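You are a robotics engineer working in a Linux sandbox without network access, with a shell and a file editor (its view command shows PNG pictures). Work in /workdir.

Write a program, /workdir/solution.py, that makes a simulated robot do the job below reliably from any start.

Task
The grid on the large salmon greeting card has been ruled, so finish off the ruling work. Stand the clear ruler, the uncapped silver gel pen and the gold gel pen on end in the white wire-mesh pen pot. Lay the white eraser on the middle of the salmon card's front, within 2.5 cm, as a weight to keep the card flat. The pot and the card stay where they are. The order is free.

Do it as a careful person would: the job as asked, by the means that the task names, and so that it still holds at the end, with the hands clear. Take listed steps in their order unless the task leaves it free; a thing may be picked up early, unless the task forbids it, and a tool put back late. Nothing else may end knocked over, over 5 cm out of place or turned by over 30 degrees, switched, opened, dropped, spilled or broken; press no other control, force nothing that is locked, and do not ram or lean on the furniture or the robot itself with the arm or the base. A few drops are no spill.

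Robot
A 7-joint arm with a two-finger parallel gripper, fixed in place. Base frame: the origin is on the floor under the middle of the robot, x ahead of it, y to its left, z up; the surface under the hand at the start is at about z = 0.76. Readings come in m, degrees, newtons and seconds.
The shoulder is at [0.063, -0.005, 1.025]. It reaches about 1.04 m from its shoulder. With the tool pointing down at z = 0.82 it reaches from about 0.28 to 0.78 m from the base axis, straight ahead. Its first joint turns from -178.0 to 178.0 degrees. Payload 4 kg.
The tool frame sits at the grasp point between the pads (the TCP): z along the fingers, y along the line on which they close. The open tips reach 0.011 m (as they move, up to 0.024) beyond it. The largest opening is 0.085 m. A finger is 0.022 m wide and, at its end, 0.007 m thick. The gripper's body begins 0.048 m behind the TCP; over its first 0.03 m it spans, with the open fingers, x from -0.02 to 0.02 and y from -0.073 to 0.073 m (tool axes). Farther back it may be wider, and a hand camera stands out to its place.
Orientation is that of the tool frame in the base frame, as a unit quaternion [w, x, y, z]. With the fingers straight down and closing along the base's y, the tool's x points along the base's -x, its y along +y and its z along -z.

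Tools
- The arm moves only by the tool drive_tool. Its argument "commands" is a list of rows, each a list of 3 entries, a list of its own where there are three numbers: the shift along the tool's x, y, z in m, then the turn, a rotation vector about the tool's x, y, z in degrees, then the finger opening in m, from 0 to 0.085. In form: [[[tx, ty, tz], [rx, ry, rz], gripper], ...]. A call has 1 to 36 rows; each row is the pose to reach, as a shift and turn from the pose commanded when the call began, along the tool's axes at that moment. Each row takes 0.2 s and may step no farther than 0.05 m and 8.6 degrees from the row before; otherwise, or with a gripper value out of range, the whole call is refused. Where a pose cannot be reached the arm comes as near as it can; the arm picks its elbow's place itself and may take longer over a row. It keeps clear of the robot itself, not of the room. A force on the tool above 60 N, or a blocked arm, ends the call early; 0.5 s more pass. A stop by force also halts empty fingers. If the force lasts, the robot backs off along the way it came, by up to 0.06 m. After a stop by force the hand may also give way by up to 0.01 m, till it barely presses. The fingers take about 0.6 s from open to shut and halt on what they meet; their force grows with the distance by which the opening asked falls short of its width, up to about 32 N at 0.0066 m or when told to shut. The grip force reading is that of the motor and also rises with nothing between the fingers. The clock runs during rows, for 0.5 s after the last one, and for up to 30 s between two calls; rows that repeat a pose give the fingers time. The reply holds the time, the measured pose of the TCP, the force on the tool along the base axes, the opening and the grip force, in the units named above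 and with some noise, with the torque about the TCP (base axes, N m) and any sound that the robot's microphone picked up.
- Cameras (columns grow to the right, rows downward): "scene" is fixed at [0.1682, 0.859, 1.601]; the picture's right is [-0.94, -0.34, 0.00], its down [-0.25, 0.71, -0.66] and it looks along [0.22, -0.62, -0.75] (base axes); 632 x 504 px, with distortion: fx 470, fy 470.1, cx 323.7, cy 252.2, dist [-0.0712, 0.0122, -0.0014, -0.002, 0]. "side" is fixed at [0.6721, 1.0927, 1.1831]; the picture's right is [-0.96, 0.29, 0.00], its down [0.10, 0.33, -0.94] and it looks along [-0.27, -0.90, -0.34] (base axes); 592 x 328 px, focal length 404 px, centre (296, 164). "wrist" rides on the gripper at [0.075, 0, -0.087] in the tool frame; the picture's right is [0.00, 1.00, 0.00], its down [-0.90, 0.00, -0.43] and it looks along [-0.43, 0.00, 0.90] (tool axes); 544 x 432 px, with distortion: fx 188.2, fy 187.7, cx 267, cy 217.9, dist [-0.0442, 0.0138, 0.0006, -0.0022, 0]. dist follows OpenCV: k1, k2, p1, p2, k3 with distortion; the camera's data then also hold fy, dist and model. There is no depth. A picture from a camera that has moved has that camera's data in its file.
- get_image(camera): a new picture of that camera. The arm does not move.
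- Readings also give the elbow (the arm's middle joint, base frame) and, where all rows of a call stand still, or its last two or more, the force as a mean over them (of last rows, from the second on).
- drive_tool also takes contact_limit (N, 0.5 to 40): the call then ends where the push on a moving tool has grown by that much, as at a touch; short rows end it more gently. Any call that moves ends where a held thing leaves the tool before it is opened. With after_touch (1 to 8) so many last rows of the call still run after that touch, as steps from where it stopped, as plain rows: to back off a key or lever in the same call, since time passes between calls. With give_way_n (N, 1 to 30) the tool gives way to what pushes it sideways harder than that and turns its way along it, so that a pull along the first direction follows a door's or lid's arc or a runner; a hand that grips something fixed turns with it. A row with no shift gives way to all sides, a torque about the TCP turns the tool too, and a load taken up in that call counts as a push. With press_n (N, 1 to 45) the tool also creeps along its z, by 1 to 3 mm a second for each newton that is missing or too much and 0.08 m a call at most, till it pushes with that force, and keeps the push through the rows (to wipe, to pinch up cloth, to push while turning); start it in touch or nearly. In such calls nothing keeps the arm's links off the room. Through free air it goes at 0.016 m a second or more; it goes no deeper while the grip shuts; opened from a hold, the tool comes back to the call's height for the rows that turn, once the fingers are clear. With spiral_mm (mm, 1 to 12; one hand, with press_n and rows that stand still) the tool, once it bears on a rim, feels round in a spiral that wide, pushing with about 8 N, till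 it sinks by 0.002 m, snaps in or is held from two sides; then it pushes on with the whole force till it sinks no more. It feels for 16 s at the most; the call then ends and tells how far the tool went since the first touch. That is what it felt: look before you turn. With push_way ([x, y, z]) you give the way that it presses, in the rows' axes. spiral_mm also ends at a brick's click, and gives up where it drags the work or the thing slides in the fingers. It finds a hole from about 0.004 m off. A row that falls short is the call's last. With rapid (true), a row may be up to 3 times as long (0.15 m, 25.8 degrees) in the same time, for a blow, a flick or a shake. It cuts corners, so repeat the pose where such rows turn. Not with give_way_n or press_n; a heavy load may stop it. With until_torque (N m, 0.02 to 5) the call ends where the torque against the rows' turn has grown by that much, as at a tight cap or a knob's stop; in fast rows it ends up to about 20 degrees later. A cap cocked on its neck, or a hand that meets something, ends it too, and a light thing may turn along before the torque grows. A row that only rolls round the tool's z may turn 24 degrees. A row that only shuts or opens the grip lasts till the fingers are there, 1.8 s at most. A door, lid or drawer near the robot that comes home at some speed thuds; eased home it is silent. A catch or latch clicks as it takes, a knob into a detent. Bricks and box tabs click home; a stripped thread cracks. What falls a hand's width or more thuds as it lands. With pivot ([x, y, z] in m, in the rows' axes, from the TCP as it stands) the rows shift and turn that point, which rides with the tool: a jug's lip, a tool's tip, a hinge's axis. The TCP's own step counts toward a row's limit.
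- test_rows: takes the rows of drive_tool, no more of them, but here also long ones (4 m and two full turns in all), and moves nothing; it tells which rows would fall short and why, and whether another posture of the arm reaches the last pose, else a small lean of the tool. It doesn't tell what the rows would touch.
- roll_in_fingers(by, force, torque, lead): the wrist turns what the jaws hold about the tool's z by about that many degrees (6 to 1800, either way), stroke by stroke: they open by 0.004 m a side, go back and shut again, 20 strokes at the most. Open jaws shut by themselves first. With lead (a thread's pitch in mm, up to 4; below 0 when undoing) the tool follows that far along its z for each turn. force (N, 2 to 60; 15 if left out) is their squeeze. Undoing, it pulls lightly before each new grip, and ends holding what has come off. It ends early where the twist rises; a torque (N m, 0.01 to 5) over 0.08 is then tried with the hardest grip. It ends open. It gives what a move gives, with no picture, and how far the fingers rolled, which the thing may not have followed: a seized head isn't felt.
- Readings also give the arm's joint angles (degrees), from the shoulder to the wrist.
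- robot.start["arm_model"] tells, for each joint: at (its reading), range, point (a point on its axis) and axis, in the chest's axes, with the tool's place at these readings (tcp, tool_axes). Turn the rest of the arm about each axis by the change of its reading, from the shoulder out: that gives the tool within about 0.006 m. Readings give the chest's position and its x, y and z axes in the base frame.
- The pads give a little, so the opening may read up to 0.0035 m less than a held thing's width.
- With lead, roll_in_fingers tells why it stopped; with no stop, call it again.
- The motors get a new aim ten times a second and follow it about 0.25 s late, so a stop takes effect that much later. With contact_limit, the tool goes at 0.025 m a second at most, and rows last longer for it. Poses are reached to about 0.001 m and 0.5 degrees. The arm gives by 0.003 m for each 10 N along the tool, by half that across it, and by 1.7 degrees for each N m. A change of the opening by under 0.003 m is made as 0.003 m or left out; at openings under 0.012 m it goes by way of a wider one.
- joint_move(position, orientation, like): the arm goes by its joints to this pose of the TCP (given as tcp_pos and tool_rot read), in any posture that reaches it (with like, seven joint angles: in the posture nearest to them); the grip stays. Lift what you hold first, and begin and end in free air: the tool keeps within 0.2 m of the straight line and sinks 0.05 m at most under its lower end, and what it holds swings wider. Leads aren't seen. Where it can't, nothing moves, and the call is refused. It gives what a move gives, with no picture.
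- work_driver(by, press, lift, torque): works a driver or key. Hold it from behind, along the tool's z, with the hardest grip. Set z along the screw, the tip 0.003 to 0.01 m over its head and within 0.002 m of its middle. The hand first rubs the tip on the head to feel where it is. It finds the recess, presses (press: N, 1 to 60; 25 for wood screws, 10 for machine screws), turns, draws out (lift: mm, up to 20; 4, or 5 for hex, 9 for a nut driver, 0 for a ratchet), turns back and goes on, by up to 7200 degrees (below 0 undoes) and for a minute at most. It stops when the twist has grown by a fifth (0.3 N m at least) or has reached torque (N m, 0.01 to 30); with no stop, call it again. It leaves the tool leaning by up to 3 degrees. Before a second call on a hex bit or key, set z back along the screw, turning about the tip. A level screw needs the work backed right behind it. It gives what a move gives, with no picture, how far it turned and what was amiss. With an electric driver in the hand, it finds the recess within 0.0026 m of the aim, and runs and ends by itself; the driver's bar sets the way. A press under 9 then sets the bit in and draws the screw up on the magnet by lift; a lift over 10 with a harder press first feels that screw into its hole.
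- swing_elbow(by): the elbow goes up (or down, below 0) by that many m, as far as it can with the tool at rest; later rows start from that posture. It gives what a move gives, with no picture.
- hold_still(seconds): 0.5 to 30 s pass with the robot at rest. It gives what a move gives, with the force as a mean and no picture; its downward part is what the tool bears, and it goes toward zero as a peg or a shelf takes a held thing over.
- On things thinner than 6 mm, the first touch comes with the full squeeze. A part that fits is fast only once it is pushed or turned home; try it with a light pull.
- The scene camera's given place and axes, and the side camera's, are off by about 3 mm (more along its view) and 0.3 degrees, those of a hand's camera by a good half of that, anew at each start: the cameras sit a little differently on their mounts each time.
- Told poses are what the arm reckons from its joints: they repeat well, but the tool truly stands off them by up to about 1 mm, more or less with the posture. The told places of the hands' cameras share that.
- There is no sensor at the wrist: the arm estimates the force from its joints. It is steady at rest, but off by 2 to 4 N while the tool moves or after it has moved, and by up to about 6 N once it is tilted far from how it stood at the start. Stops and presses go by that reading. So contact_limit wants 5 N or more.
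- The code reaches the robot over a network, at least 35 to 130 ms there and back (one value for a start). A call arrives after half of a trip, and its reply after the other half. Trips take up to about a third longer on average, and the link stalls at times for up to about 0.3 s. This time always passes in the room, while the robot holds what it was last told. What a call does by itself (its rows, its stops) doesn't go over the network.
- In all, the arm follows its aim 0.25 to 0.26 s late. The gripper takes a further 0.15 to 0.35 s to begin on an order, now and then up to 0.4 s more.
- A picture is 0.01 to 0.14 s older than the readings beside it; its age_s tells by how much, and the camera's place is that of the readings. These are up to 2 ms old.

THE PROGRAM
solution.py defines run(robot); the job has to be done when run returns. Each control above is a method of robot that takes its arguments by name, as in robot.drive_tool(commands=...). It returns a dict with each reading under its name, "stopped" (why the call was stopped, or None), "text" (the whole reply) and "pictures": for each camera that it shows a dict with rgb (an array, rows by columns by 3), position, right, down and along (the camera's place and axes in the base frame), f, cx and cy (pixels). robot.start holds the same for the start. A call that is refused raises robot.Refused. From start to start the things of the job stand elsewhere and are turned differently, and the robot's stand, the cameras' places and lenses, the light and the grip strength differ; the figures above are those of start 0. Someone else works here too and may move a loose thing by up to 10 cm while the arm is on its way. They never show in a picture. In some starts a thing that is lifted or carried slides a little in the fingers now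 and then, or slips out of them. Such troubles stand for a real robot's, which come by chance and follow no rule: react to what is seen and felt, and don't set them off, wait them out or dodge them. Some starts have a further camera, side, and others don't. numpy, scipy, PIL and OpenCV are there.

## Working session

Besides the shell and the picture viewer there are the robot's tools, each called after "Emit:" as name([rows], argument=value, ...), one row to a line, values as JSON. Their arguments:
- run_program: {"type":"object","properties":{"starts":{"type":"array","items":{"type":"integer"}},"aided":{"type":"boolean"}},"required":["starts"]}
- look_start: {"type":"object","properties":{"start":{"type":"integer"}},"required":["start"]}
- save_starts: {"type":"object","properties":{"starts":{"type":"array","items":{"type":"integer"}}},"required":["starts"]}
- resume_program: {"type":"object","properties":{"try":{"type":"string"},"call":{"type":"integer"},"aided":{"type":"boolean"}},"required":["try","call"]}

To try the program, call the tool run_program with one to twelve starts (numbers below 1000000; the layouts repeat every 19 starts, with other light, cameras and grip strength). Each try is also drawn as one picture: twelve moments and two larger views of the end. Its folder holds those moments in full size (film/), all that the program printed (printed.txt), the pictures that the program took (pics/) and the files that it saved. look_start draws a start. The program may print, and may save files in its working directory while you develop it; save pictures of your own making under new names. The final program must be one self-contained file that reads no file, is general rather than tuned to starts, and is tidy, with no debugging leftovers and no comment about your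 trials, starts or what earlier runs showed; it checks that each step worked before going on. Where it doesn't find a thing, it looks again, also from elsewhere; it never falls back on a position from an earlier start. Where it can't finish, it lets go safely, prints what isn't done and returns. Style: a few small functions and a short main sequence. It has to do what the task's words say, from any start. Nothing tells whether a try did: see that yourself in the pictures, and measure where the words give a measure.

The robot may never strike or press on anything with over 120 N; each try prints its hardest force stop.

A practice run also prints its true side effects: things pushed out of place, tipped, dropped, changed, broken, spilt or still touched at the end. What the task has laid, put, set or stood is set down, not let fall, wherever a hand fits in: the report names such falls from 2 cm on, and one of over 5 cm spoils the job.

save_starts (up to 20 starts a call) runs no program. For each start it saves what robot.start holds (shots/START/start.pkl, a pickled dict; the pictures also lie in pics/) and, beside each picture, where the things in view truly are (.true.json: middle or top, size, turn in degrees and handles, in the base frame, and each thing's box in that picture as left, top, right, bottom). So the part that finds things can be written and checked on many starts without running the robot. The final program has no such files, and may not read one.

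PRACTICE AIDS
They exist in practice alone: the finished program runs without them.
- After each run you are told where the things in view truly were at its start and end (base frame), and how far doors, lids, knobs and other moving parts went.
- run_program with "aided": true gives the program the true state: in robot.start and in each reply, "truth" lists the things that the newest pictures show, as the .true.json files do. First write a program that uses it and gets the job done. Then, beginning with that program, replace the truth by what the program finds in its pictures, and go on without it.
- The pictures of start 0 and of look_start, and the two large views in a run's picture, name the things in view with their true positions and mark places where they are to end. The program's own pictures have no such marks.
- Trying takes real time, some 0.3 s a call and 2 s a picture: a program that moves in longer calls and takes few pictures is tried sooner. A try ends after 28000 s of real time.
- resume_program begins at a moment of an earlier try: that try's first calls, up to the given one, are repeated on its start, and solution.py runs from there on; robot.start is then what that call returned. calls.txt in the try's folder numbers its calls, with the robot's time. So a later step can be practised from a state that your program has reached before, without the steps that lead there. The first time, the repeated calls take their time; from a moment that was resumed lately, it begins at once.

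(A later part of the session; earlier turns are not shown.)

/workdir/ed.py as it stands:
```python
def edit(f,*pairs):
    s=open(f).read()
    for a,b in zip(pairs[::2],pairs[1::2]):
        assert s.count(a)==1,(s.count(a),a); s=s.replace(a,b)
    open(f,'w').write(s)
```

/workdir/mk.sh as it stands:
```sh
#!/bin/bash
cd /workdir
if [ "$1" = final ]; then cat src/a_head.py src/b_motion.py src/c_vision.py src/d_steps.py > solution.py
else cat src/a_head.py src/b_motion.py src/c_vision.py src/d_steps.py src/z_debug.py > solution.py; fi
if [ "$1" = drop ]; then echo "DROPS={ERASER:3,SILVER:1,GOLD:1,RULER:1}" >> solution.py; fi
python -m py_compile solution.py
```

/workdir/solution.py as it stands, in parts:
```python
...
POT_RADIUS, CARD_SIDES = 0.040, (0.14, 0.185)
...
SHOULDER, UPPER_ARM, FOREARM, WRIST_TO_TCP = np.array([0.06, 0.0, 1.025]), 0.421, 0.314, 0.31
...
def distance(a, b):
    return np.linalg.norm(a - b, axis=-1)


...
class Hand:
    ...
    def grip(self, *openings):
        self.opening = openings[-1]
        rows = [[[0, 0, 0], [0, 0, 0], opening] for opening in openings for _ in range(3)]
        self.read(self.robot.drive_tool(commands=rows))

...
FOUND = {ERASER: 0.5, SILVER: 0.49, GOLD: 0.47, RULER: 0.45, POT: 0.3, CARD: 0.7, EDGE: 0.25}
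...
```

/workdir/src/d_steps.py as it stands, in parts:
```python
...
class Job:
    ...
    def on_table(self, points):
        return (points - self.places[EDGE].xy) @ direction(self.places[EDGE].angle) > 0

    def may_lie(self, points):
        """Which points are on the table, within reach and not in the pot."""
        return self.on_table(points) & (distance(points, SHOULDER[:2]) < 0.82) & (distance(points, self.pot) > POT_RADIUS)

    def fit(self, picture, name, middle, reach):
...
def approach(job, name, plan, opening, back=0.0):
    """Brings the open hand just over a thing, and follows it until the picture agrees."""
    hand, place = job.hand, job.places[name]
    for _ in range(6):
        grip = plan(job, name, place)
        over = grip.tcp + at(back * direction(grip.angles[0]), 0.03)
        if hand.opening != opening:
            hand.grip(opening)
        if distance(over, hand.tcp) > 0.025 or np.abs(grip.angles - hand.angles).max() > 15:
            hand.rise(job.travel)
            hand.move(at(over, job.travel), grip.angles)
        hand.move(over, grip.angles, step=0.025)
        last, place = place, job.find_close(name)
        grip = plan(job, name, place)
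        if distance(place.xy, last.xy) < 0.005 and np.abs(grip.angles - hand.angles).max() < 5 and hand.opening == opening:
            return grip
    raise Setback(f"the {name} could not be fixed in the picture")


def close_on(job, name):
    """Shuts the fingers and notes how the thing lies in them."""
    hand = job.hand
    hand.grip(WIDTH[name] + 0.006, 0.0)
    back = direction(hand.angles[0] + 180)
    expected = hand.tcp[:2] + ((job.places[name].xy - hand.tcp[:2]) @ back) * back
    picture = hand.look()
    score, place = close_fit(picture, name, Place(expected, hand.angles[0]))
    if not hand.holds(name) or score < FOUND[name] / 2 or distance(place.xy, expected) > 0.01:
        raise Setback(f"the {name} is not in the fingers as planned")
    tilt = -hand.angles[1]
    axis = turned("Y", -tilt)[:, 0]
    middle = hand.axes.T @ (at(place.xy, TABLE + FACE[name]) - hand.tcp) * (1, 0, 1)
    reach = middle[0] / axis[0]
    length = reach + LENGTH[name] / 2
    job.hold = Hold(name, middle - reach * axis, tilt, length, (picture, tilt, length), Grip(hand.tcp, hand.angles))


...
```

Emit:
run_program(starts=[112,114,9,15,28,34,47,53], aided=true)

```text
start 112: the program ran to its end; ended at 369 s after 176 calls; force stops 0; side effects: none; picture: runs/023_start112/film.png
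truly, at the start (base frame, m): clear ruler middle [0.279, 0.378, 0.761], turned -96.0 degrees; pen pot middle [0.467, 0.264, 0.809], turned -173.0 degrees; silver gel pen middle [0.43, 0.18, 0.764], turned -90.0 degrees; gold gel pen middle [0.43, 0.35, 0.765], turned -90.0 degrees; eraser middle [0.496, 0.478, 0.766], turned -90.0 degrees; card front top [0.771, 0.25, 0.767], turned -90.0 degrees; glue stick cap middle [0.695, -0.075, 0.835], turned -90.0 degrees; red paint pan middle [0.54, -0.15, 0.766], turned -90.0 degrees; blue note card middle [0.572, -0.055, 0.76], turned -85.0 degrees; blue paint pan middle [0.548, -0.203, 0.766], turned -90.0 degrees; glue stick middle [0.695, -0.075, 0.801], turned -90.0 degrees; art brush middle [0.6, -0.21, 0.765], turned 86.0 degrees; green note card middle [0.58, 0.055, 0.76], turned -107.0 degrees; green paint pan middle [0.537, -0.275, 0.766], turned -90.0 degrees
truly, at the end (base frame, m): clear ruler middle [0.496, 0.248, 0.861], turned -28.0 degrees; pen pot middle [0.467, 0.264, 0.809], turned -173.0 degrees; silver gel pen middle [0.468, 0.272, 0.822], turned 121.0 degrees; gold gel pen middle [0.471, 0.25, 0.83], turned 77.0 degrees; eraser middle [0.772, 0.248, 0.767], turned -161.0 degrees; card front top [0.772, 0.25, 0.761], turned -90.0 degrees; glue stick cap middle [0.695, -0.075, 0.835], turned -90.0 degrees; glue stick middle [0.695, -0.075, 0.801], turned -90.0 degrees; green note card middle [0.58, 0.055, 0.76], turned -107.0 degrees; blue note card middle [0.572, -0.055, 0.76], turned -85.0 degrees; grey pen cap middle [0.721, 0.066, 0.765], turned 60.0 degrees; white card offcut middle [0.745, 0.085, 0.76], turned -15.0 degrees; red paint pan middle [0.54, -0.15, 0.766], turned -90.0 degrees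; green finished card cover middle [0.912, -0.115, 1.13], turned to 55.0 degrees (shut 1.0, open 178.0); green pen cap middle [0.802, -0.017, 0.766], turned 89.0 degrees; blue stick-on gem middle [0.776, -0.071, 0.763], turned -90.0 degrees
truly, parts that move: heat tool switch slides from 0 (shut) to 13 (open) mm: 0 at the start, 0 to 0 on the way, 0 at the end; card cover turns from 0 (shut) to 178 (open) degrees: 4.9 at the start, -0 to 4.9 on the way, 0.3 at the end; embossing press lever turns from 0 (shut) to 50 (open) degrees: -0 at the start, -0 to -0 on the way, -0 at the end; green finished card cover turns from 1 (shut) to 178 (open) degrees: 55 at the start, 55 to 55 on the way, 55 at the end
Done.
t 369.0 pictures 48

start 114: the program ran to its end; ended at 344 s after 160 calls; force stops 0; side effects: none; picture: runs/023_start114/film.png
truly, at the start (base frame, m): clear ruler middle [0.223, 0.459, 0.761], turned -91.0 degrees; pen pot middle [0.374, 0.073, 0.809], turned 32.0 degrees; silver gel pen middle [0.38, 0.28, 0.764], turned -90.0 degrees; gold gel pen middle [0.38, 0.45, 0.765], turned -90.0 degrees; eraser middle [0.438, 0.584, 0.766], turned -90.0 degrees; card front top [0.721, 0.35, 0.767], turned -90.0 degrees
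truly, at the end (base frame, m): clear ruler middle [0.389, 0.045, 0.859], turned -58.0 degrees; pen pot middle [0.374, 0.073, 0.809], turned 32.0 degrees; silver gel pen middle [0.366, 0.07, 0.824], turned -168.0 degrees; gold gel pen middle [0.38, 0.087, 0.826], turned -138.0 degrees; eraser middle [0.725, 0.347, 0.767], turned -152.0 degrees; card front top [0.722, 0.35, 0.761], turned -90.0 degrees; glue stick cap middle [0.645, 0.025, 0.835], turned -90.0 degrees; gold pen cap middle [0.406, 0.09, 0.87], turned -141.0 degrees; glue stick middle [0.645, 0.025, 0.801], turned -90.0 degrees; green finished card cover middle [0.862, -0.015, 1.13], turned to 55.0 degrees (shut 1.0, open 178.0); green note card middle [0.53, 0.155, 0.76], turned -107.0 degrees; grey pen cap middle [0.671, 0.166, 0.765], turned 60.0 degrees; blue note card middle [0.522, 0.045, 0.76], turned -85.0 degrees; white card offcut middle [0.695, 0.185, 0.76], turned -15.0 degrees; green pen cap middle [0.752, 0.083, 0.766], turned 89.0 degrees; blue stick-on gem middle [0.726, 0.029, 0.763], turned -90.0 degrees
truly, parts that move: heat tool switch slides from 0 (shut) to 13 (open) mm: 0 at the start, 0 to 0 on the way, 0 at the end; card cover turns from 0 (shut) to 178 (open) degrees: 4.9 at the start, -0 to 4.9 on the way, 0.3 at the end; embossing press lever turns from 0 (shut) to 50 (open) degrees: -0 at the start, -0 to -0 on the way, -0 at the end; green finished card cover turns from 1 (shut) to 178 (open) degrees: 55 at the start, 55 to 55 on the way, 55 at the end
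Done.
t 343.4 pictures 44

start 9: the program ran to its end; ended at 343 s after 162 calls; force stops 0; side effects: none; picture: runs/023_start9/film.png
truly, at the start (base frame, m): clear ruler middle [0.283, 0.142, 0.761], turned -99.0 degrees; pen pot middle [0.444, 0.323, 0.809], turned -177.0 degrees; silver gel pen middle [0.43, 0.23, 0.764], turned -90.0 degrees; gold gel pen middle [0.43, 0.4, 0.765], turned -90.0 degrees; eraser middle [0.452, 0.504, 0.766], turned -90.0 degrees; card front top [0.771, 0.3, 0.767], turned -90.0 degrees; gold pen cap middle [0.483, 0.399, 0.766], turned -90.0 degrees; green note card middle [0.58, 0.105, 0.76], turned -107.0 degrees
truly, at the end (base frame, m): clear ruler middle [0.474, 0.31, 0.869], turned -25.0 degrees; pen pot middle [0.444, 0.323, 0.809], turned -177.0 degrees; silver gel pen middle [0.447, 0.329, 0.822], turned 109.0 degrees; gold gel pen middle [0.441, 0.304, 0.833], turned 80.0 degrees; eraser middle [0.775, 0.301, 0.767], turned -157.0 degrees; card front top [0.772, 0.3, 0.761], turned -90.0 degrees; glue stick cap middle [0.695, -0.025, 0.835], turned -90.0 degrees; glue stick middle [0.695, -0.025, 0.801], turned -90.0 degrees; green note card middle [0.58, 0.105, 0.76], turned -107.0 degrees; blue note card middle [0.572, -0.005, 0.76], turned -85.0 degrees; grey pen cap middle [0.721, 0.116, 0.765], turned 60.0 degrees; red paint pan middle [0.54, -0.1, 0.766], turned -90.0 degrees; white card offcut middle [0.745, 0.135, 0.76], turned -15.0 degrees; green finished card cover middle [0.912, -0.065, 1.13], turned to 55.0 degrees (shut 1.0, open 178.0); blue stick-on gem middle [0.776, -0.021, 0.763], turned -90.0 degrees; green pen cap middle [0.802, 0.033, 0.766], turned 89.0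 degrees
truly, parts that move: heat tool switch slides from 0 (shut) to 13 (open) mm: 0 at the start, 0 to 0 on the way, 0 at the end; card cover turns from 0 (shut) to 178 (open) degrees: 4.9 at the start, -0 to 4.9 on the way, 0.4 at the end; embossing press lever turns from 0 (shut) to 50 (open) degrees: -0 at the start, -0 to -0 on the way, -0 at the end; green finished card cover turns from 1 (shut) to 178 (open) degrees: 55 at the start, 55 to 55 on the way, 55 at the end
Done.
t 342.4 pictures 44

start 15: the program ran to its end; ended at 363 s after 166 calls; force stops 0; side effects: none; picture: runs/023_start15/film.png
truly, at the start (base frame, m): clear ruler middle [0.226, 0.244, 0.761], turned -75.0 degrees; pen pot middle [0.404, -0.009, 0.809], turned 60.0 degrees; silver gel pen middle [0.38, 0.18, 0.764], turned -90.0 degrees; gold gel pen middle [0.38, 0.35, 0.765], turned -90.0 degrees; eraser middle [0.374, 0.481, 0.766], turned -90.0 degrees; card front top [0.721, 0.25, 0.767], turned -90.0 degrees; blue note card middle [0.522, -0.055, 0.76], turned -85.0 degrees; glue stick cap middle [0.645, -0.075, 0.835], turned -90.0 degrees; green note card middle [0.53, 0.055, 0.76], turned -107.0 degrees; red paint pan middle [0.49, -0.15, 0.766], turned -90.0 degrees; glue stick middle [0.645, -0.075, 0.801], turned -90.0 degrees; blue paint pan middle [0.498, -0.203, 0.766], turned -90.0 degrees
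truly, at the end (base frame, m): clear ruler middle [0.413, -0.037, 0.856], turned -72.0 degrees; pen pot middle [0.404, -0.009, 0.809], turned 60.0 degrees; silver gel pen middle [0.391, -0.008, 0.825], turned -130.0 degrees; gold gel pen middle [0.402, 0.019, 0.833], turned -168.0 degrees; eraser middle [0.723, 0.249, 0.767], turned -159.0 degrees; card front top [0.722, 0.25, 0.761], turned -90.0 degrees; gold pen cap middle [0.416, 0.023, 0.882], turned -169.0 degrees; glue stick cap middle [0.645, -0.075, 0.835], turned -90.0 degrees; glue stick middle [0.645, -0.075, 0.801], turned -90.0 degrees; grey pen cap middle [0.671, 0.066, 0.765], turned 60.0 degrees; green note card middle [0.53, 0.055, 0.76], turned -107.0 degrees; green finished card cover middle [0.862, -0.115, 1.13], turned to 55.0 degrees (shut 1.0, open 178.0); white card offcut middle [0.695, 0.085, 0.76], turned -15.0 degrees; blue note card middle [0.522, -0.055, 0.76], turned -85.0 degrees; green pen cap middle [0.752, -0.017, 0.766], turned 89.0 degrees; pink pen cap middle [0.777, 0.031, 0.766], turned 84.0 degrees
truly, parts that move: heat tool switch slides from 0 (shut) to 13 (open) mm: 0 at the start, 0 to 0 on the way, 0 at the end; card cover turns from 0 (shut) to 178 (open) degrees: 4.9 at the start, -0 to 4.9 on the way, 0.4 at the end; embossing press lever turns from 0 (shut) to 50 (open) degrees: -0 at the start, -0 to -0 on the way, -0 at the end; green finished card cover turns from 1 (shut) to 178 (open) degrees: 55 at the start, 55 to 55 on the way, 55 at the end
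Done.
t 363.2 pictures 47

start 28: the program ran to its end; ended at 428 s after 192 calls; force stops 0; side effects: none; picture: runs/023_start28/film.png
truly, at the start (base frame, m): clear ruler middle [0.283, 0.142, 0.761], turned -99.0 degrees; pen pot middle [0.444, 0.323, 0.809], turned -177.0 degrees; silver gel pen middle [0.43, 0.23, 0.764], turned -90.0 degrees; gold gel pen middle [0.43, 0.4, 0.765], turned -90.0 degrees; eraser middle [0.452, 0.504, 0.766], turned -90.0 degrees; card front top [0.771, 0.3, 0.767], turned -90.0 degrees; green note card middle [0.58, 0.105, 0.76], turned -107.0 degrees; gold pen cap middle [0.483, 0.399, 0.766], turned -90.0 degrees; blue note card middle [0.572, -0.005, 0.76], turned -85.0 degrees; glue stick cap middle [0.695, -0.025, 0.835], turned -90.0 degrees; grey pen cap middle [0.721, 0.116, 0.765], turned 60.0 degrees; red paint pan middle [0.54, -0.1, 0.766], turned -90.0 degrees; glue stick middle [0.695, -0.025, 0.801], turned -90.0 degrees
truly, at the end (base frame, m): clear ruler middle [0.474, 0.309, 0.868], turned -25.0 degrees; pen pot middle [0.444, 0.323, 0.809], turned -177.0 degrees; silver gel pen middle [0.447, 0.331, 0.822], turned 118.0 degrees; gold gel pen middle [0.439, 0.304, 0.833], turned 80.0 degrees; eraser middle [0.771, 0.298, 0.767], turned -157.0 degrees; card front top [0.772, 0.3, 0.761], turned -90.0 degrees; glue stick cap middle [0.695, -0.025, 0.835], turned -90.0 degrees; glue stick middle [0.695, -0.025, 0.801], turned -90.0 degrees; green note card middle [0.58, 0.105, 0.76], turned -107.0 degrees; blue note card middle [0.572, -0.005, 0.76], turned -85.0 degrees; grey pen cap middle [0.721, 0.116, 0.765], turned 60.0 degrees; white card offcut middle [0.745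, 0.135, 0.76], turned -15.0 degrees; red paint pan middle [0.54, -0.1, 0.766], turned -90.0 degrees; green finished card cover middle [0.912, -0.065, 1.13], turned to 55.0 degrees (shut 1.0, open 178.0); blue stick-on gem middle [0.776, -0.021, 0.763], turned -90.0 degrees; green pen cap middle [0.802, 0.033, 0.766], turned 89.0 degrees
truly, parts that move: heat tool switch slides from 0 (shut) to 13 (open) mm: 0 at the start, 0 to 0 on the way, 0 at the end; card cover turns from 0 (shut) to 178 (open) degrees: 4.9 at the start, -0 to 4.9 on the way, 0.3 at the end; embossing press lever turns from 0 (shut) to 50 (open) degrees: -0 at the start, -0 to -0 on the way, -0 at the end; green finished card cover turns from 1 (shut) to 178 (open) degrees: 55 at the start, 55 to 55 on the way, 55 at the end
Setback: the clear ruler does not jut out far enough.
Done.
t 428.0 pictures 48

start 34: the program ran to its end; ended at 370 s after 179 calls; force stops 0; side effects: none; picture: runs/023_start34/film.png
truly, at the start (base frame, m): clear ruler middle [0.226, 0.244, 0.761], turned -75.0 degrees; pen pot middle [0.404, -0.009, 0.809], turned 60.0 degrees; silver gel pen middle [0.38, 0.18, 0.764], turned -90.0 degrees; gold gel pen middle [0.38, 0.35, 0.765], turned -90.0 degrees; eraser middle [0.374, 0.481, 0.766], turned -90.0 degrees; card front top [0.721, 0.25, 0.767], turned -90.0 degrees; green note card middle [0.53, 0.055, 0.76], turned -107.0 degrees; gold pen cap middle [0.433, 0.349, 0.766], turned -90.0 degrees; glue stick cap middle [0.645, -0.075, 0.835], turned -90.0 degrees; grey pen cap middle [0.671, 0.066, 0.765], turned 60.0 degrees; white card offcut middle [0.695, 0.085, 0.76], turned -15.0 degrees; card cover middle [0.721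, 0.25, 0.767], turned to 4.9 degrees (shut 0.0, open 178.0); blue note card middle [0.522, -0.055, 0.76], turned -85.0 degrees; salmon greeting card middle [0.72, 0.25, 0.76], turned -90.0 degrees; glue stick middle [0.645, -0.075, 0.801], turned -90.0 degrees
truly, at the end (base frame, m): clear ruler middle [0.415, -0.039, 0.869], turned -70.0 degrees; pen pot middle [0.404, -0.009, 0.809], turned 60.0 degrees; silver gel pen middle [0.386, -0.019, 0.831], turned -147.0 degrees; gold gel pen middle [0.402, 0.016, 0.833], turned -165.0 degrees; eraser middle [0.723, 0.249, 0.767], turned -160.0 degrees; card front top [0.722, 0.25, 0.761], turned -90.0 degrees; glue stick cap middle [0.645, -0.075, 0.835], turned -90.0 degrees; gold pen cap middle [0.411, 0.026, 0.882], turned -172.0 degrees; glue stick middle [0.645, -0.075, 0.801], turned -90.0 degrees; grey pen cap middle [0.671, 0.066, 0.765], turned 60.0 degrees; green note card middle [0.53, 0.055, 0.76], turned -107.0 degrees; green finished card cover middle [0.862, -0.115, 1.13], turned to 55.0 degrees (shut 1.0, open 178.0); white card offcut middle [0.695, 0.085, 0.76], turned -15.0 degrees; blue note card middle [0.522, -0.055, 0.76], turned -85.0 degrees; green pen cap middle [0.752, -0.017, 0.766], turned 89.0 degrees; pink pen cap middle [0.777, 0.031, 0.766], turned 84.0 degrees
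truly, parts that move: card cover turns from 0 (shut) to 178 (open) degrees: 4.9 at the start, -0 to 4.9 on the way, 0.3 at the end; heat tool switch slides from 0 (shut) to 13 (open) mm: 0 at the start, 0 to 0 on the way, 0 at the end; embossing press lever turns from 0 (shut) to 50 (open) degrees: -0 at the start, -0 to -0 on the way, -0 at the end; green finished card cover turns from 1 (shut) to 178 (open) degrees: 55 at the start, 55 to 55 on the way, 55 at the end
Setback: the move was stopped in row 7: the held thing left the tool; the commanded pose is now the measured one.
Done.
t 370.2 pictures 48

start 47: the program ran to its end; ended at 355 s after 162 calls; force stops 0; side effects: none; picture: runs/023_start47/film.png
truly, at the start (base frame, m): clear ruler middle [0.283, 0.142, 0.761], turned -99.0 degrees; pen pot middle [0.444, 0.323, 0.809], turned -177.0 degrees; silver gel pen middle [0.43, 0.23, 0.764], turned -90.0 degrees; gold gel pen middle [0.43, 0.4, 0.765], turned -90.0 degrees; eraser middle [0.452, 0.504, 0.766], turned -90.0 degrees; card front top [0.771, 0.3, 0.767], turned -90.0 degrees
truly, at the end (base frame, m): clear ruler middle [0.474, 0.31, 0.869], turned -25.0 degrees; pen pot middle [0.444, 0.323, 0.809], turned -177.0 degrees; silver gel pen middle [0.445, 0.33, 0.822], turned 68.0 degrees; gold gel pen middle [0.439, 0.304, 0.833], turned 75.0 degrees; eraser middle [0.774, 0.297, 0.767], turned -157.0 degrees; card front top [0.772, 0.3, 0.761], turned -90.0 degrees; glue stick cap middle [0.695, -0.025, 0.835], turned -90.0 degrees; glue stick middle [0.695, -0.025, 0.801], turned -90.0 degrees; green note card middle [0.58, 0.105, 0.76], turned -107.0 degrees; blue note card middle [0.572, -0.005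, 0.76], turned -85.0 degrees; grey pen cap middle [0.721, 0.116, 0.765], turned 60.0 degrees; red paint pan middle [0.54, -0.1, 0.766], turned -90.0 degrees; white card offcut middle [0.745, 0.135, 0.76], turned -15.0 degrees; green finished card cover middle [0.912, -0.065, 1.13], turned to 55.0 degrees (shut 1.0, open 178.0); green pen cap middle [0.802, 0.033, 0.766], turned 89.0 degrees; art brush middle [0.6, -0.16, 0.765], turned 86.0 degrees
truly, parts that move: heat tool switch slides from 0 (shut) to 13 (open) mm: 0 at the start, 0 to 0 on the way, 0 at the end; card cover turns from 0 (shut) to 178 (open) degrees: 4.9 at the start, -0 to 4.9 on the way, 0.3 at the end; embossing press lever turns from 0 (shut) to 50 (open) degrees: -0 at the start, -0 to -0 on the way, -0 at the end; green finished card cover turns from 1 (shut) to 178 (open) degrees: 55 at the start, 55 to 55 on the way, 55 at the end
Done.
t 354.9 pictures 44

start 53: the program ran to its end; ended at 416 s after 198 calls; force stops 0; side effects: none; picture: runs/023_start53/film.png
truly, at the start (base frame, m): clear ruler middle [0.226, 0.244, 0.761], turned -75.0 degrees; pen pot middle [0.404, -0.009, 0.809], turned 60.0 degrees; silver gel pen middle [0.38, 0.18, 0.764], turned -90.0 degrees; gold gel pen middle [0.38, 0.35, 0.765], turned -90.0 degrees; eraser middle [0.374, 0.481, 0.766], turned -90.0 degrees; card front top [0.721, 0.25, 0.767], turned -90.0 degrees
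truly, at the end (base frame, m): clear ruler middle [0.412, -0.041, 0.863], turned -77.0 degrees; pen pot middle [0.404, -0.009, 0.809], turned 60.0 degrees; silver gel pen middle [0.388, -0.018, 0.83], turned -128.0 degrees; gold gel pen middle [0.411, 0.001, 0.826], turned -135.0 degrees; eraser middle [0.723, 0.249, 0.767], turned -159.0 degrees; card front top [0.722, 0.25, 0.761], turned -90.0 degrees; gold pen cap middle [0.438, 0.001, 0.869], turned -140.0 degrees; glue stick cap middle [0.645, -0.075, 0.835], turned -90.0 degrees; glue stick middle [0.645, -0.075, 0.801], turned -90.0 degrees; grey pen cap middle [0.671, 0.066, 0.765], turned 60.0 degrees; green note card middle [0.53, 0.055, 0.76], turned -107.0 degrees; green finished card cover middle [0.862, -0.115, 1.13], turned to 55.0 degrees (shut 1.0, open 178.0); white card offcut middle [0.695, 0.085, 0.76], turned -15.0 degrees; blue note card middle [0.522, -0.055, 0.76], turned -85.0 degrees; green pen cap middle [0.752, -0.017, 0.766], turned 89.0 degrees; pink pen cap middle [0.777, 0.031, 0.766], turned 84.0 degrees
truly, parts that move: heat tool switch slides from 0 (shut) to 13 (open) mm: 0 at the start, 0 to 0 on the way, 0 at the end; card cover turns from 0 (shut) to 178 (open) degrees: 4.9 at the start, -0 to 4.9 on the way, 0.4 at the end; embossing press lever turns from 0 (shut) to 50 (open) degrees: -0 at the start, -0 to -0 on the way, -0 at the end; green finished card cover turns from 1 (shut) to 178 (open) degrees: 55 at the start, 55 to 55 on the way, 55 at the end
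Setback: the move was stopped in row 1: the held thing left the tool; the commanded pose is now the measured one.
Setback: the move was stopped in row 5: the held thing left the tool; the commanded pose is now the measured one.
Done.
t 415.6 pictures 52
```

```bash
cd /workdir && python st.py runs/023_*
```

```text
== runs/023_start112 Done. | t 369.0 pictures 48 | 
    find_close 8 eraser 0.14 [0.499 0.467] 90 moved [  6. -10.] err [ 29. -50.]
    hold 17 gold gel pen 0.62 pivot 2 slide 0 err [10.  0.  2.]
    hold 21 gold gel pen 0.61 pivot 5 slide 1 err [11.  1.  2.]
    touch seat True left 19.1
    touch seat True left 20.3
== runs/023_start114 Done. | t 343.4 pictures 44 | 
    touch seat True left 18.5
    touch seat True left 20.1
    touch seat True left 22.9
== runs/023_start15 Done. | t 363.2 pictures 47 | 
    touch seat True left 20.0
    touch seat True left 18.6
    hold 40 clear ruler 0.58 pivot 5 slide 0 err [-0. -0.  0.]
    hold 43 clear ruler 0.58 pivot 5 slide 0 err [-1. -0.  0.]
    touch seat True left 20.8
== runs/023_start28 Setback: the clear ruler does not jut out far enough. | Done. | t 428.0 pictures 48 | 
    hold 15 gold gel pen 0.58 pivot -1 slide 1 err [10.  2.  1.]
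    hold 18 gold gel pen 0.67 pivot -1 slide 0 err [9. 2. 1.]
    touch seat True left 19.2
    find_close 35 clear ruler 0.22 [0.296 0.419] 2 moved [11. -2.] err [-50.  -1.]
    SETBACK
    touch seat True left 20.8
== runs/023_start34 Setback: the move was stopped in row 7: the held thing left the tool; the commanded pose is now the measured one. | Done. | t 370.2 pictures 48 | 
    STOP stopped in row 7: the held thing left the tool; the commanded pose is now the measured one
    SETBACK
    touch seat True left 19.5
    touch seat True left 20.5
    touch seat True left 22.4
== runs/023_start47 Done. | t 354.9 pictures 44 | 
    hold 15 gold gel pen 0.65 pivot -1 slide 0 err [9. 1. 1.]
    hold 18 gold gel pen 0.73 pivot -1 slide 0 err [8. 2. 2.]
    touch seat True left 17.2
    hold 25 silver gel pen 0.39 pivot -3 slide -2 err [-1.  0. -5.]
    touch seat True left 20.9
    touch seat True left 21.1
== runs/023_start53 Setback: the move was stopped in row 1: the held thing left the tool; the commanded pose is now the measured one. | Setback: the move was stopped in row 5: the held thing left the tool; the commanded pose is now the measured one. | Done. | t 415.6 pictures 52 | 
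    STOP stopped in row 1: the held thing left the tool; the commanded pose is now the measured one
    SETBACK
    STOP stopped in row 5: the held thing left the tool; the commanded pose is now the measured one
    SETBACK
    hold 45 clear ruler 0.55 pivot 9 slide -1 err [ 1.  0. -1.]
    hold 48 clear ruler 0.55 pivot 10 slide 0 err [ 0. -0.  0.]
    touch seat True left 23.3
== runs/023_start9 Done. | t 342.4 pictures 44 | 
    hold 15 gold gel pen 0.61 pivot 0 slide 0 err [9. 2. 2.]
    hold 18 gold gel pen 0.68 pivot 0 slide 0 err [10.  2.  2.]
    hold 25 silver gel pen 0.36 pivot 3 slide 2 err [ 0. -1.  4.]
    hold 28 silver gel pen 0.38 pivot 2 slide 2 err [ 2. -1.  2.]
    hold 37 clear ruler 0.60 pivot 7 slide 0 err [-1.  0.  1.]
    hold 40 clear ruler 0.59 pivot 6 slide 0 err [ 1.  0. -0.]
    touch seat True left 18.1
('close_on', 'clear ruler') 8 med 0.69 [(0.64, '023_start15/36'), (0.64, '023_start53/44'), (0.67, '023_start28/40')]
('close_on', 'eraser') 11 med 0.37 [(0.33, '023_start53/13'), (0.34, '023_start34/13'), (0.34, '023_start53/9')]
('close_on', 'gold gel pen') 8 med 0.60 [(0.57, '023_start112/16'), (0.58, '023_start15/24'), (0.58, '023_start53/32')]
('close_on', 'silver gel pen') 8 med 0.60 [(0.56, '023_start112/27'), (0.56, '023_start15/14'), (0.57, '023_start34/18')]
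('find_close', 'clear ruler') 18 med 0.71 [(0.22, '023_start28/35'), (0.61, '023_start112/36'), (0.63, '023_start53/41')]
('find_close', 'eraser') 13 med 0.65 [(0.14, '023_start112/8'), (0.56, '023_start112/9'), (0.61, '023_start34/12')]
('find_close', 'gold gel pen') 8 med 0.64 [(0.58, '023_start112/15'), (0.58, '023_start28/13'), (0.58, '023_start47/13')]
('find_close', 'silver gel pen') 8 med 0.63 [(0.6, '023_start15/13'), (0.62, '023_start112/26'), (0.62, '023_start28/23')]
('fit', 'clear ruler') 36 med 0.72 [(0.51, '023_start112/35'), (0.61, '023_start112/36'), (0.63, '023_start34/36')]
('fit', 'eraser') 40 med 0.64 [(0.57, '023_start9/44'), (0.58, '023_start114/44'), (0.58, '023_start28/48')]
('fit', 'gold gel pen') 16 med 0.64 [(0.58, '023_start112/15'), (0.58, '023_start28/13'), (0.58, '023_start47/13')]
('fit', 'pen pot') 58 med 0.63 [(0.27, '023_start112/40'), (0.29, '023_start112/17'), (0.34, '023_start53/23')]
('fit', 'salmon card') 35 med 0.94 [(0.91, '023_start15/10'), (0.92, '023_start114/10'), (0.92, '023_start114/44')]
('fit', 'silver gel pen') 16 med 0.63 [(0.58, '023_start15/12'), (0.58, '023_start28/22'), (0.59, '023_start112/25')]
('fit', "table's edge") 9 med 0.56 [(0.49, '023_start28/34'), (0.5, '023_start114/34'), (0.5, '023_start28/38')]
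('hold', 'clear ruler') 17 med 0.58 [(0.52, '023_start15/37'), (0.52, '023_start28/41'), (0.53, '023_start112/40')]
('hold', 'gold gel pen') 16 med 0.69 [(0.58, '023_start28/15'), (0.61, '023_start112/21'), (0.61, '023_start9/15')]
('hold', 'silver gel pen') 16 med 0.49 [(0.36, '023_start9/25'), (0.38, '023_start9/28'), (0.39, '023_start47/25')]
('table', 'clear ruler') 8 med 0.27 [(0.3, '023_start53/51'), (0.3, '023_start34/47'), (0.3, '023_start15/46')]
('table', 'gold gel pen') 8 med 0.38 [(0.44, '023_start34/35'), (0.44, '023_start15/31'), (0.41, '023_start53/39')]
('table', 'silver gel pen') 8 med 0.43 [(0.45, '023_start15/21'), (0.44, '023_start28/31'), (0.43, '023_start9/31')]
```

View /workdir/runs/023_start53/film.png

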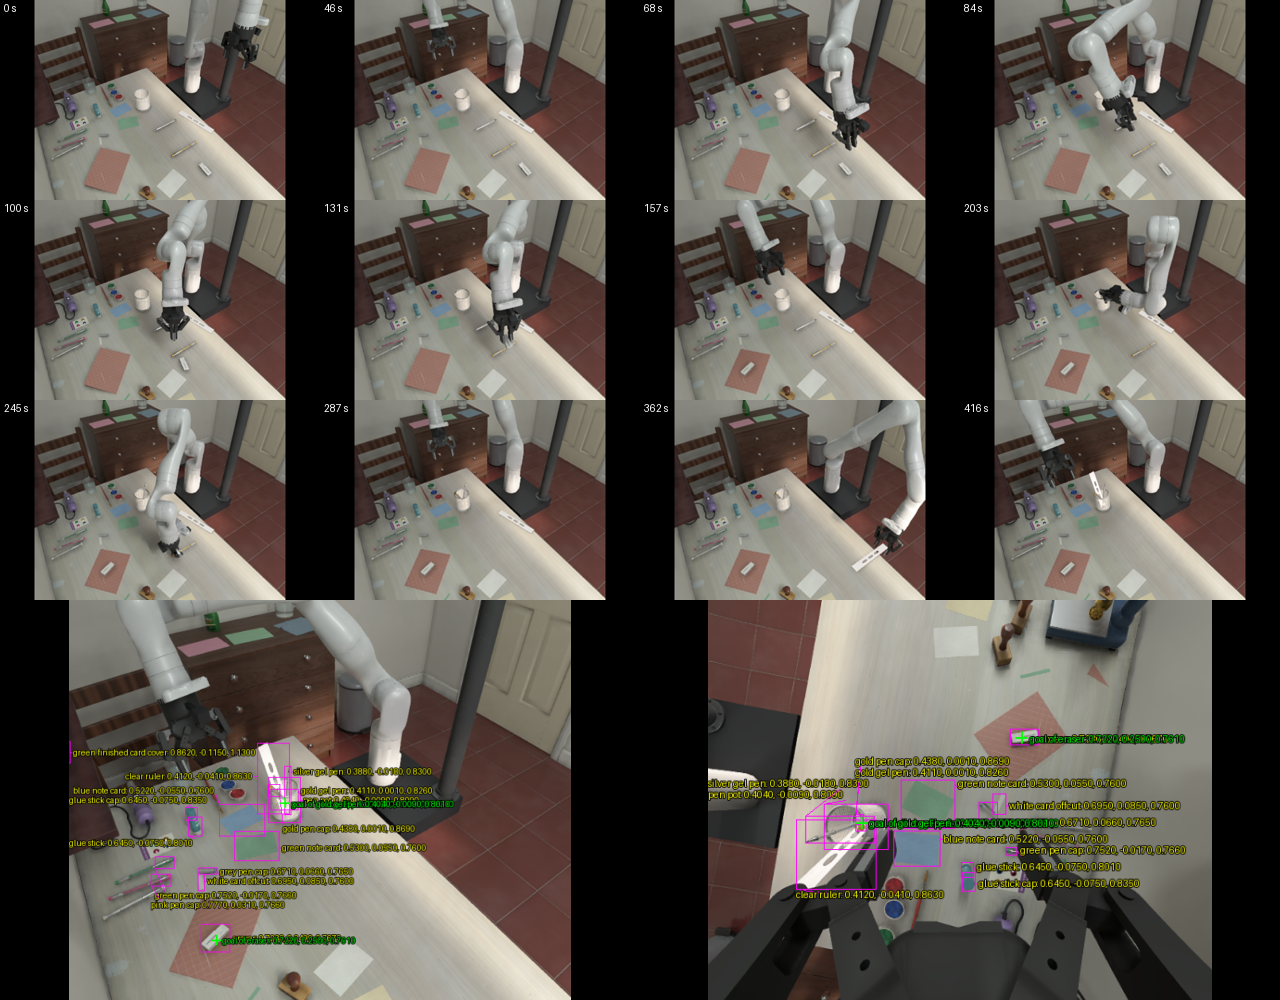

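```bash
cd /workdir && PYTHONPATH=. python - <<'E'
from ed import edit
edit('src/d_steps.py','score < FOUND[name] / 2 or','score < 0.2 or',
'''        return self.on_table(points) & (distance(points, SHOULDER[:2]) < 0.82) & (distance(points, self.pot) > POT_RADIUS)
''','''        in_reach = distance(points, SHOULDER[:2]) < 0.82
        return self.on_table(points) & in_reach & (distance(points, self.pot) > POT_RADIUS)
''',
'''        if distance(place.xy, last.xy) < 0.005 and np.abs(grip.angles - hand.angles).max() < 5 and hand.opening == opening:
            return grip
''','''        ready = np.abs(grip.angles - hand.angles).max() < 5 and hand.opening == opening
        if ready and distance(place.xy, last.xy) < 0.005:
            return grip
''')
E
./mk.sh final; awk 'length>120{print FILENAME": "FNR": "length}' solution.py; ./mk.sh drop
```

```text
(no output)
```

Emit:
run_program(starts=[20,22,25,27,31,36], aided=true)

```text
start 20: the program ran to its end; ended at 644 s after 275 calls; force stops 0; side effects: none; picture: runs/024_start20/film.png
truly, at the start (base frame, m): clear ruler middle [0.256, 0.353, 0.761], turned -99.0 degrees; pen pot middle [0.402, 0.03, 0.809], turned 172.0 degrees; silver gel pen middle [0.38, 0.28, 0.764], turned -90.0 degrees; gold gel pen middle [0.38, 0.45, 0.765], turned -90.0 degrees; eraser middle [0.444, 0.583, 0.766], turned -90.0 degrees; card front top [0.721, 0.35, 0.767], turned -90.0 degrees; green note card middle [0.53, 0.155, 0.76], turned -107.0 degrees; gold pen cap middle [0.433, 0.449, 0.766], turned -90.0 degrees; blue note card middle [0.522, 0.045, 0.76], turned -85.0 degrees
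truly, at the end (base frame, m): clear ruler middle [0.412, -0.001, 0.859], turned -68.0 degrees; pen pot middle [0.402, 0.03, 0.809], turned 172.0 degrees; silver gel pen middle [0.393, 0.03, 0.825], turned 166.0 degrees; gold gel pen middle [0.385, 0.052, 0.834], turned -155.0 degrees; eraser middle [0.723, 0.347, 0.767], turned -152.0 degrees; card front top [0.722, 0.35, 0.761], turned -90.0 degrees; glue stick cap middle [0.645, 0.025, 0.835], turned -90.0 degrees; gold pen cap middle [0.381, 0.058, 0.888], turned -155.0 degrees; glue stick middle [0.645, 0.025, 0.801], turned -90.0 degrees; green finished card cover middle [0.862, -0.015, 1.13], turned to 55.0 degrees (shut 1.0, open 178.0); green note card middle [0.53, 0.155, 0.76], turned -107.0 degrees; grey pen cap middle [0.671, 0.166, 0.765], turned 60.0 degrees; blue note card middle [0.522, 0.045, 0.76], turned -85.0 degrees; white card offcut middle [0.695, 0.185, 0.76], turned -15.0 degrees; green pen cap middle [0.752, 0.083, 0.766], turned 89.0 degrees; blue stick-on gem middle [0.726, 0.029, 0.763], turned -90.0 degrees
truly, parts that move: heat tool switch slides from 0 (shut) to 13 (open) mm: 0 at the start, 0 to 0 on the way, 0 at the end; card cover turns from 0 (shut) to 178 (open) degrees: 4.9 at the start, -0 to 4.9 on the way, 0.4 at the end; embossing press lever turns from 0 (shut) to 50 (open) degrees: -0 at the start, -0 to -0 on the way, -0 at the end; green finished card cover turns from 1 (shut) to 178 (open) degrees: 55 at the start, 55 to 55 on the way, 55 at the end
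Setback: the move was test drop.
Setback: the move was test drop.
Setback: the gold gel pen was not found.
Setback: the gold gel pen was not found.
Setback: the gold gel pen was not found.
Setback: the gold gel pen was not found.
Setback: the move was test drop.
Not done: the gold gel pen could not be put in place.
t 643.5 pictures 81

start 22: the program ran to its end; ended at 810 s after 391 calls; force stops 0; side effects: ruler on the floor; eraser was dropped, not set down; ruler was dropped, not set down; eraser was let fall 14 cm into its place; picture: runs/024_start22/film.png
truly, at the start (base frame, m): clear ruler middle [0.244, 0.449, 0.761], turned 108.0 degrees; pen pot middle [0.362, 0.039, 0.809], turned -110.0 degrees; silver gel pen middle [0.38, 0.18, 0.764], turned -90.0 degrees; gold gel pen middle [0.38, 0.35, 0.765], turned -90.0 degrees; eraser middle [0.422, 0.46, 0.766], turned -90.0 degrees; card front top [0.721, 0.251, 0.767], turned -90.0 degrees; gold pen cap middle [0.433, 0.349, 0.766], turned -90.0 degrees
truly, at the end (base frame, m): clear ruler middle [-0.231, 0.514, 0.001], turned -86.0 degrees; pen pot middle [0.362, 0.039, 0.809], turned -110.0 degrees; silver gel pen middle [0.344, 0.032, 0.83], turned -126.0 degrees; gold gel pen middle [0.37, 0.044, 0.825], turned -135.0 degrees; eraser middle [0.576, 0.245, 0.771], turned -157.0 degrees; card front top [0.721, 0.25, 0.766], turned -90.0 degrees; glue stick cap middle [0.645, -0.075, 0.835], turned -90.0 degrees; glue stick middle [0.645, -0.075, 0.801], turned -90.0 degrees; gold pen cap middle [0.397, 0.041, 0.868], turned -137.0 degrees; grey pen cap middle [0.671, 0.066, 0.765], turned 60.0 degrees; green note card middle [0.53, 0.055, 0.76], turned -107.0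 degrees; blue note card middle [0.522, -0.055, 0.76], turned -85.0 degrees; white card offcut middle [0.695, 0.085, 0.76], turned -15.0 degrees; green pen cap middle [0.752, -0.017, 0.766], turned 89.0 degrees; blue stick-on gem middle [0.726, -0.071, 0.763], turned -90.0 degrees; gold stick-on gem middle [0.726, -0.099, 0.763], turned -90.0 degrees
truly, parts that move: heat tool switch slides from 0 (shut) to 13 (open) mm: 0 at the start, 0 to 0 on the way, 0 at the end; card cover turns from 0 (shut) to 178 (open) degrees: 4.9 at the start, 3.8 to 4.9 on the way, 3.8 at the end; embossing press lever turns from 0 (shut) to 50 (open) degrees: -0 at the start, -0 to -0 on the way, -0 at the end; pink finished card cover turns from 1 (shut) to 178 (open) degrees: 55 at the start, 55 to 55 on the way, 55 at the end
Setback: the move was test drop.
Setback: the move was test drop.
Setback: the eraser was not found.
Setback: the eraser was not found.
Setback: the eraser was not found.
Setback: the move was test drop.
Setback: the move was test drop.
Setback: the clear ruler was not found.
Setback: the clear ruler was not found.
Setback: the clear ruler was not found.
Setback: the clear ruler was not found.
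Setback: the clear ruler was not found.
Setback: the eraser was not found.
Setback: the eraser was not found.
Setback: the eraser was not found.
Not done: the clear ruler, the eraser could not be put in place.
t 810.0 pictures 138

start 25: the program ran to its end; ended at 594 s after 265 calls; force stops 0; side effects: none; picture: runs/024_start25/film.png
truly, at the start (base frame, m): clear ruler middle [0.322, 0.48, 0.761], turned -13.0 degrees; pen pot middle [0.344, 0.051, 0.809], turned -33.0 degrees; silver gel pen middle [0.43, 0.23, 0.764], turned -90.0 degrees; gold gel pen middle [0.43, 0.4, 0.765], turned -90.0 degrees; eraser middle [0.49, 0.528, 0.766], turned -90.0 degrees; card front top [0.771, 0.301, 0.767], turned -90.0 degrees; gold pen cap middle [0.483, 0.399, 0.766], turned -90.0 degrees
truly, at the end (base frame, m): clear ruler middle [0.354, 0.031, 0.869], turned 110.0 degrees; pen pot middle [0.341, 0.044, 0.809], turned -30.0 degrees; silver gel pen middle [0.343, 0.025, 0.825], turned -75.0 degrees; gold gel pen middle [0.348, 0.049, 0.825], turned -95.0 degrees; eraser middle [0.774, 0.298, 0.767], turned -158.0 degrees; card front top [0.772, 0.3, 0.761], turned -90.0 degrees; glue stick cap middle [0.695, -0.025, 0.835], turned -90.0 degrees; gold pen cap middle [0.376, 0.049, 0.867], turned -72.0 degrees; glue stick middle [0.695, -0.025, 0.801], turned -90.0 degrees; green note card middle [0.581, 0.107, 0.76], turned -107.0 degrees; blue note card middle [0.572, -0.004, 0.76], turned -85.0 degrees; grey pen cap middle [0.721, 0.116, 0.765], turned 60.0 degrees; white card offcut middle [0.745, 0.135, 0.76], turned -15.0 degrees; red paint pan middle [0.54, -0.1, 0.766], turned -90.0 degrees; green finished card cover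 middle [0.912, -0.065, 1.13], turned to 55.0 degrees (shut 1.0, open 178.0); blue stick-on gem middle [0.776, -0.021, 0.763], turned -90.0 degrees
truly, parts that move: heat tool switch slides from 0 (shut) to 13 (open) mm: 0 at the start, 0 to 0 on the way, 0 at the end; card cover turns from 0 (shut) to 178 (open) degrees: 4.9 at the start, -0 to 4.9 on the way, 0.4 at the end; embossing press lever turns from 0 (shut) to 50 (open) degrees: -0 at the start, -0 to -0 on the way, -0 at the end; green finished card cover turns from 1 (shut) to 178 (open) degrees: 55 at the start, 55 to 55 on the way, 55 at the end
Setback: the move was test drop.
Setback: the move was test drop.
Setback: the move was test drop.
Done.
t 594.1 pictures 71

start 27: the program ran to its end; ended at 633 s after 334 calls; force stops 0; side effects: ruler was dropped, not set down; eraser was dropped, not set down; pen silver was dropped, not set down; picture: runs/024_start27/film.png
truly, at the start (base frame, m): clear ruler middle [0.423, 0.365, 0.761], turned 26.0 degrees; pen pot middle [0.322, 0.202, 0.809], turned -145.0 degrees; silver gel pen middle [0.43, 0.28, 0.764], turned -90.0 degrees; gold gel pen middle [0.43, 0.45, 0.765], turned -90.0 degrees; eraser middle [0.456, 0.579, 0.766], turned -90.0 degrees; card front top [0.771, 0.35, 0.767], turned -90.0 degrees
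truly, at the end (base frame, m): clear ruler middle [0.348, 0.183, 0.869], turned 144.0 degrees; pen pot middle [0.323, 0.201, 0.809], turned -145.0 degrees; silver gel pen middle [0.307, 0.189, 0.831], turned -102.0 degrees; gold gel pen middle [0.307, 0.221, 0.833], turned -137.0 degrees; eraser middle [0.772, 0.351, 0.767], turned -154.0 degrees; card front top [0.772, 0.35, 0.761], turned -90.0 degrees; card cover middle [0.771, 0.35, 0.761], turned to 0.4 degrees (shut 0.0, open 178.0); salmon greeting card middle [0.77, 0.35, 0.76], turned -90.0 degrees; grey pen cap middle [0.721, 0.166, 0.765], turned 60.0 degrees; white card offcut middle [0.745, 0.185, 0.76], turned -15.0 degrees; green note card middle [0.58, 0.155, 0.76], turned -107.0 degrees; glue stick cap middle [0.695, 0.025, 0.835], turned -90.0 degrees; rubber stamp middle [0.685, 0.54, 0.793], turned -66.0 degrees; white pen cap middle [0.849, 0.159, 0.766], turned 93.0 degrees; pink pen cap middle [0.827, 0.131, 0.766], turned 84.0 degrees; glue stick middle [0.695, 0.025, 0.801], turned -90.0 degrees
truly, parts that move: heat tool switch slides from 0 (shut) to 13 (open) mm: 0 at the start, 0 to 0 on the way, 0 at the end; card cover turns from 0 (shut) to 178 (open) degrees: 4.9 at the start, -0 to 4.9 on the way, 0.4 at the end; embossing press lever turns from 0 (shut) to 50 (open) degrees: -0 at the start, -0 to -0 on the way, -0 at the end; green finished card cover turns from 1 (shut) to 178 (open) degrees: 55 at the start, 55 to 55 on the way, 55 at the end
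Setback: the move was test drop.
Setback: the move was stopped in row 7: the held thing left the tool; the commanded pose is now the measured one.
Setback: the move was test drop.
Setback: the move was test drop.
Setback: the move was stopped in row 7: the held thing left the tool; the commanded pose is now the measured one.
Setback: the move was test drop.
Setback: the move was test drop.
Setback: the move was test drop.
Done.
t 633.2 pictures 79

start 31: the program ran to its end; ended at 785 s after 329 calls; force stops 0; side effects: pen silver is still touched; picture: runs/024_start31/film.png
truly, at the start (base frame, m): clear ruler middle [0.308, 0.357, 0.761], turned -3.0 degrees; pen pot middle [0.232, 0.209, 0.809], turned 16.0 degrees; silver gel pen middle [0.38, 0.28, 0.764], turned -90.0 degrees; gold gel pen middle [0.38, 0.45, 0.765], turned -90.0 degrees; eraser middle [0.403, 0.552, 0.766], turned -90.0 degrees; card front top [0.721, 0.35, 0.767], turned -90.0 degrees; red paint pan middle [0.49, -0.05, 0.766], turned -90.0 degrees; glue stick cap middle [0.645, 0.025, 0.835], turned -90.0 degrees; blue paint pan middle [0.498, -0.103, 0.766], turned -90.0 degrees; blue note card middle [0.522, 0.045, 0.76], turned -85.0 degrees; art brush middle [0.55, -0.11, 0.765], turned 86.0 degrees; green paint pan middle [0.487, -0.175, 0.766], turned -90.0 degrees
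truly, at the end (base frame, m): clear ruler middle [0.254, 0.185, 0.868], turned 134.0 degrees; pen pot middle [0.232, 0.209, 0.809], turned 16.0 degrees; silver gel pen middle [0.171, 0.086, 0.76], turned -103.0 degrees; gold gel pen middle [0.215, 0.202, 0.831], turned -105.0 degrees; eraser middle [0.726, 0.35, 0.767], turned -152.0 degrees; card front top [0.722, 0.35, 0.761], turned -90.0 degrees; glue stick cap middle [0.645, 0.025, 0.835], turned -90.0 degrees; glue stick middle [0.645, 0.025, 0.801], turned -90.0 degrees; green finished card cover middle [0.862, -0.015, 1.13], turned to 55.0 degrees (shut 1.0, open 178.0); green note card middle [0.53, 0.155, 0.76], turned -107.0 degrees; grey pen cap middle [0.671, 0.166, 0.765], turned 60.0 degrees; blue note card middle [0.522, 0.045, 0.76], turned -85.0 degrees; white card offcut middle [0.695, 0.185, 0.76], turned -15.0 degrees; green pen cap middle [0.752, 0.083, 0.766], turned 89.0 degrees; blue stick-on gem middle [0.726, 0.029, 0.763], turned -90.0 degrees; gold stick-on gem middle [0.726, 0.001, 0.763], turned -90.0 degrees
truly, parts that move: heat tool switch slides from 0 (shut) to 13 (open) mm: 0 at the start, 0 to 0 on the way, 0 at the end; card cover turns from 0 (shut) to 178 (open) degrees: 4.9 at the start, -0 to 4.9 on the way, 0.4 at the end; embossing press lever turns from 0 (shut) to 50 (open) degrees: -0 at the start, -0 to -0 on the way, -0 at the end; green finished card cover turns from 1 (shut) to 178 (open) degrees: 55 at the start, 55 to 55 on the way, 55 at the end
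Setback: the move was test drop.
Setback: the silver gel pen was not found.
Setback: the silver gel pen was not found.
Setback: the silver gel pen was not found.
Setback: the silver gel pen was not found.
Setback: the move was test drop.
Setback: the move was test drop.
Setback: the arm fell short of a pose.
Setback: the arm fell short of a pose.
Setback: the arm fell short of a pose.
Setback: the arm fell short of a pose.
Not done: the silver gel pen could not be put in place.
t 784.5 pictures 88

start 36: the program ran to its end; ended at 560 s after 254 calls; force stops 0; side effects: none; picture: runs/024_start36/film.png
truly, at the start (base frame, m): clear ruler middle [0.279, 0.378, 0.761], turned -96.0 degrees; pen pot middle [0.467, 0.264, 0.809], turned -173.0 degrees; silver gel pen middle [0.43, 0.18, 0.764], turned -90.0 degrees; gold gel pen middle [0.43, 0.35, 0.765], turned -90.0 degrees; eraser middle [0.496, 0.478, 0.766], turned -90.0 degrees; card front top [0.771, 0.25, 0.767], turned -90.0 degrees
truly, at the end (base frame, m): clear ruler middle [0.496, 0.249, 0.869], turned -27.0 degrees; pen pot middle [0.467, 0.264, 0.809], turned -173.0 degrees; silver gel pen middle [0.47, 0.272, 0.822], turned 100.0 degrees; gold gel pen middle [0.456, 0.252, 0.83], turned -97.0 degrees; eraser middle [0.773, 0.248, 0.767], turned -161.0 degrees; card front top [0.772, 0.25, 0.761], turned -90.0 degrees; glue stick cap middle [0.695, -0.075, 0.835], turned -90.0 degrees; glue stick middle [0.695, -0.075, 0.801], turned -90.0 degrees; green note card middle [0.58, 0.055, 0.76], turned -107.0 degrees; blue note card middle [0.572, -0.055, 0.76], turned -85.0 degrees; gold pen cap middle [0.442, 0.235, 0.876], turned -94.0 degrees; grey pen cap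 middle [0.721, 0.066, 0.765], turned 60.0 degrees; white card offcut middle [0.745, 0.085, 0.76], turned -15.0 degrees; red paint pan middle [0.54, -0.15, 0.766], turned -90.0 degrees; green finished card cover middle [0.912, -0.115, 1.13], turned to 55.0 degrees (shut 1.0, open 178.0); green pen cap middle [0.802, -0.017, 0.766], turned 89.0 degrees
truly, parts that move: heat tool switch slides from 0 (shut) to 13 (open) mm: 0 at the start, 0 to 0 on the way, 0 at the end; card cover turns from 0 (shut) to 178 (open) degrees: 4.9 at the start, -0 to 4.9 on the way, 0.4 at the end; embossing press lever turns from 0 (shut) to 50 (open) degrees: -0 at the start, -0 to -0 on the way, -0 at the end; green finished card cover turns from 1 (shut) to 178 (open) degrees: 55 at the start, 55 to 55 on the way, 55 at the end
Setback: the move was test drop.
Setback: the move was test drop.
Setback: the move was test drop.
Done.
t 559.9 pictures 64
```

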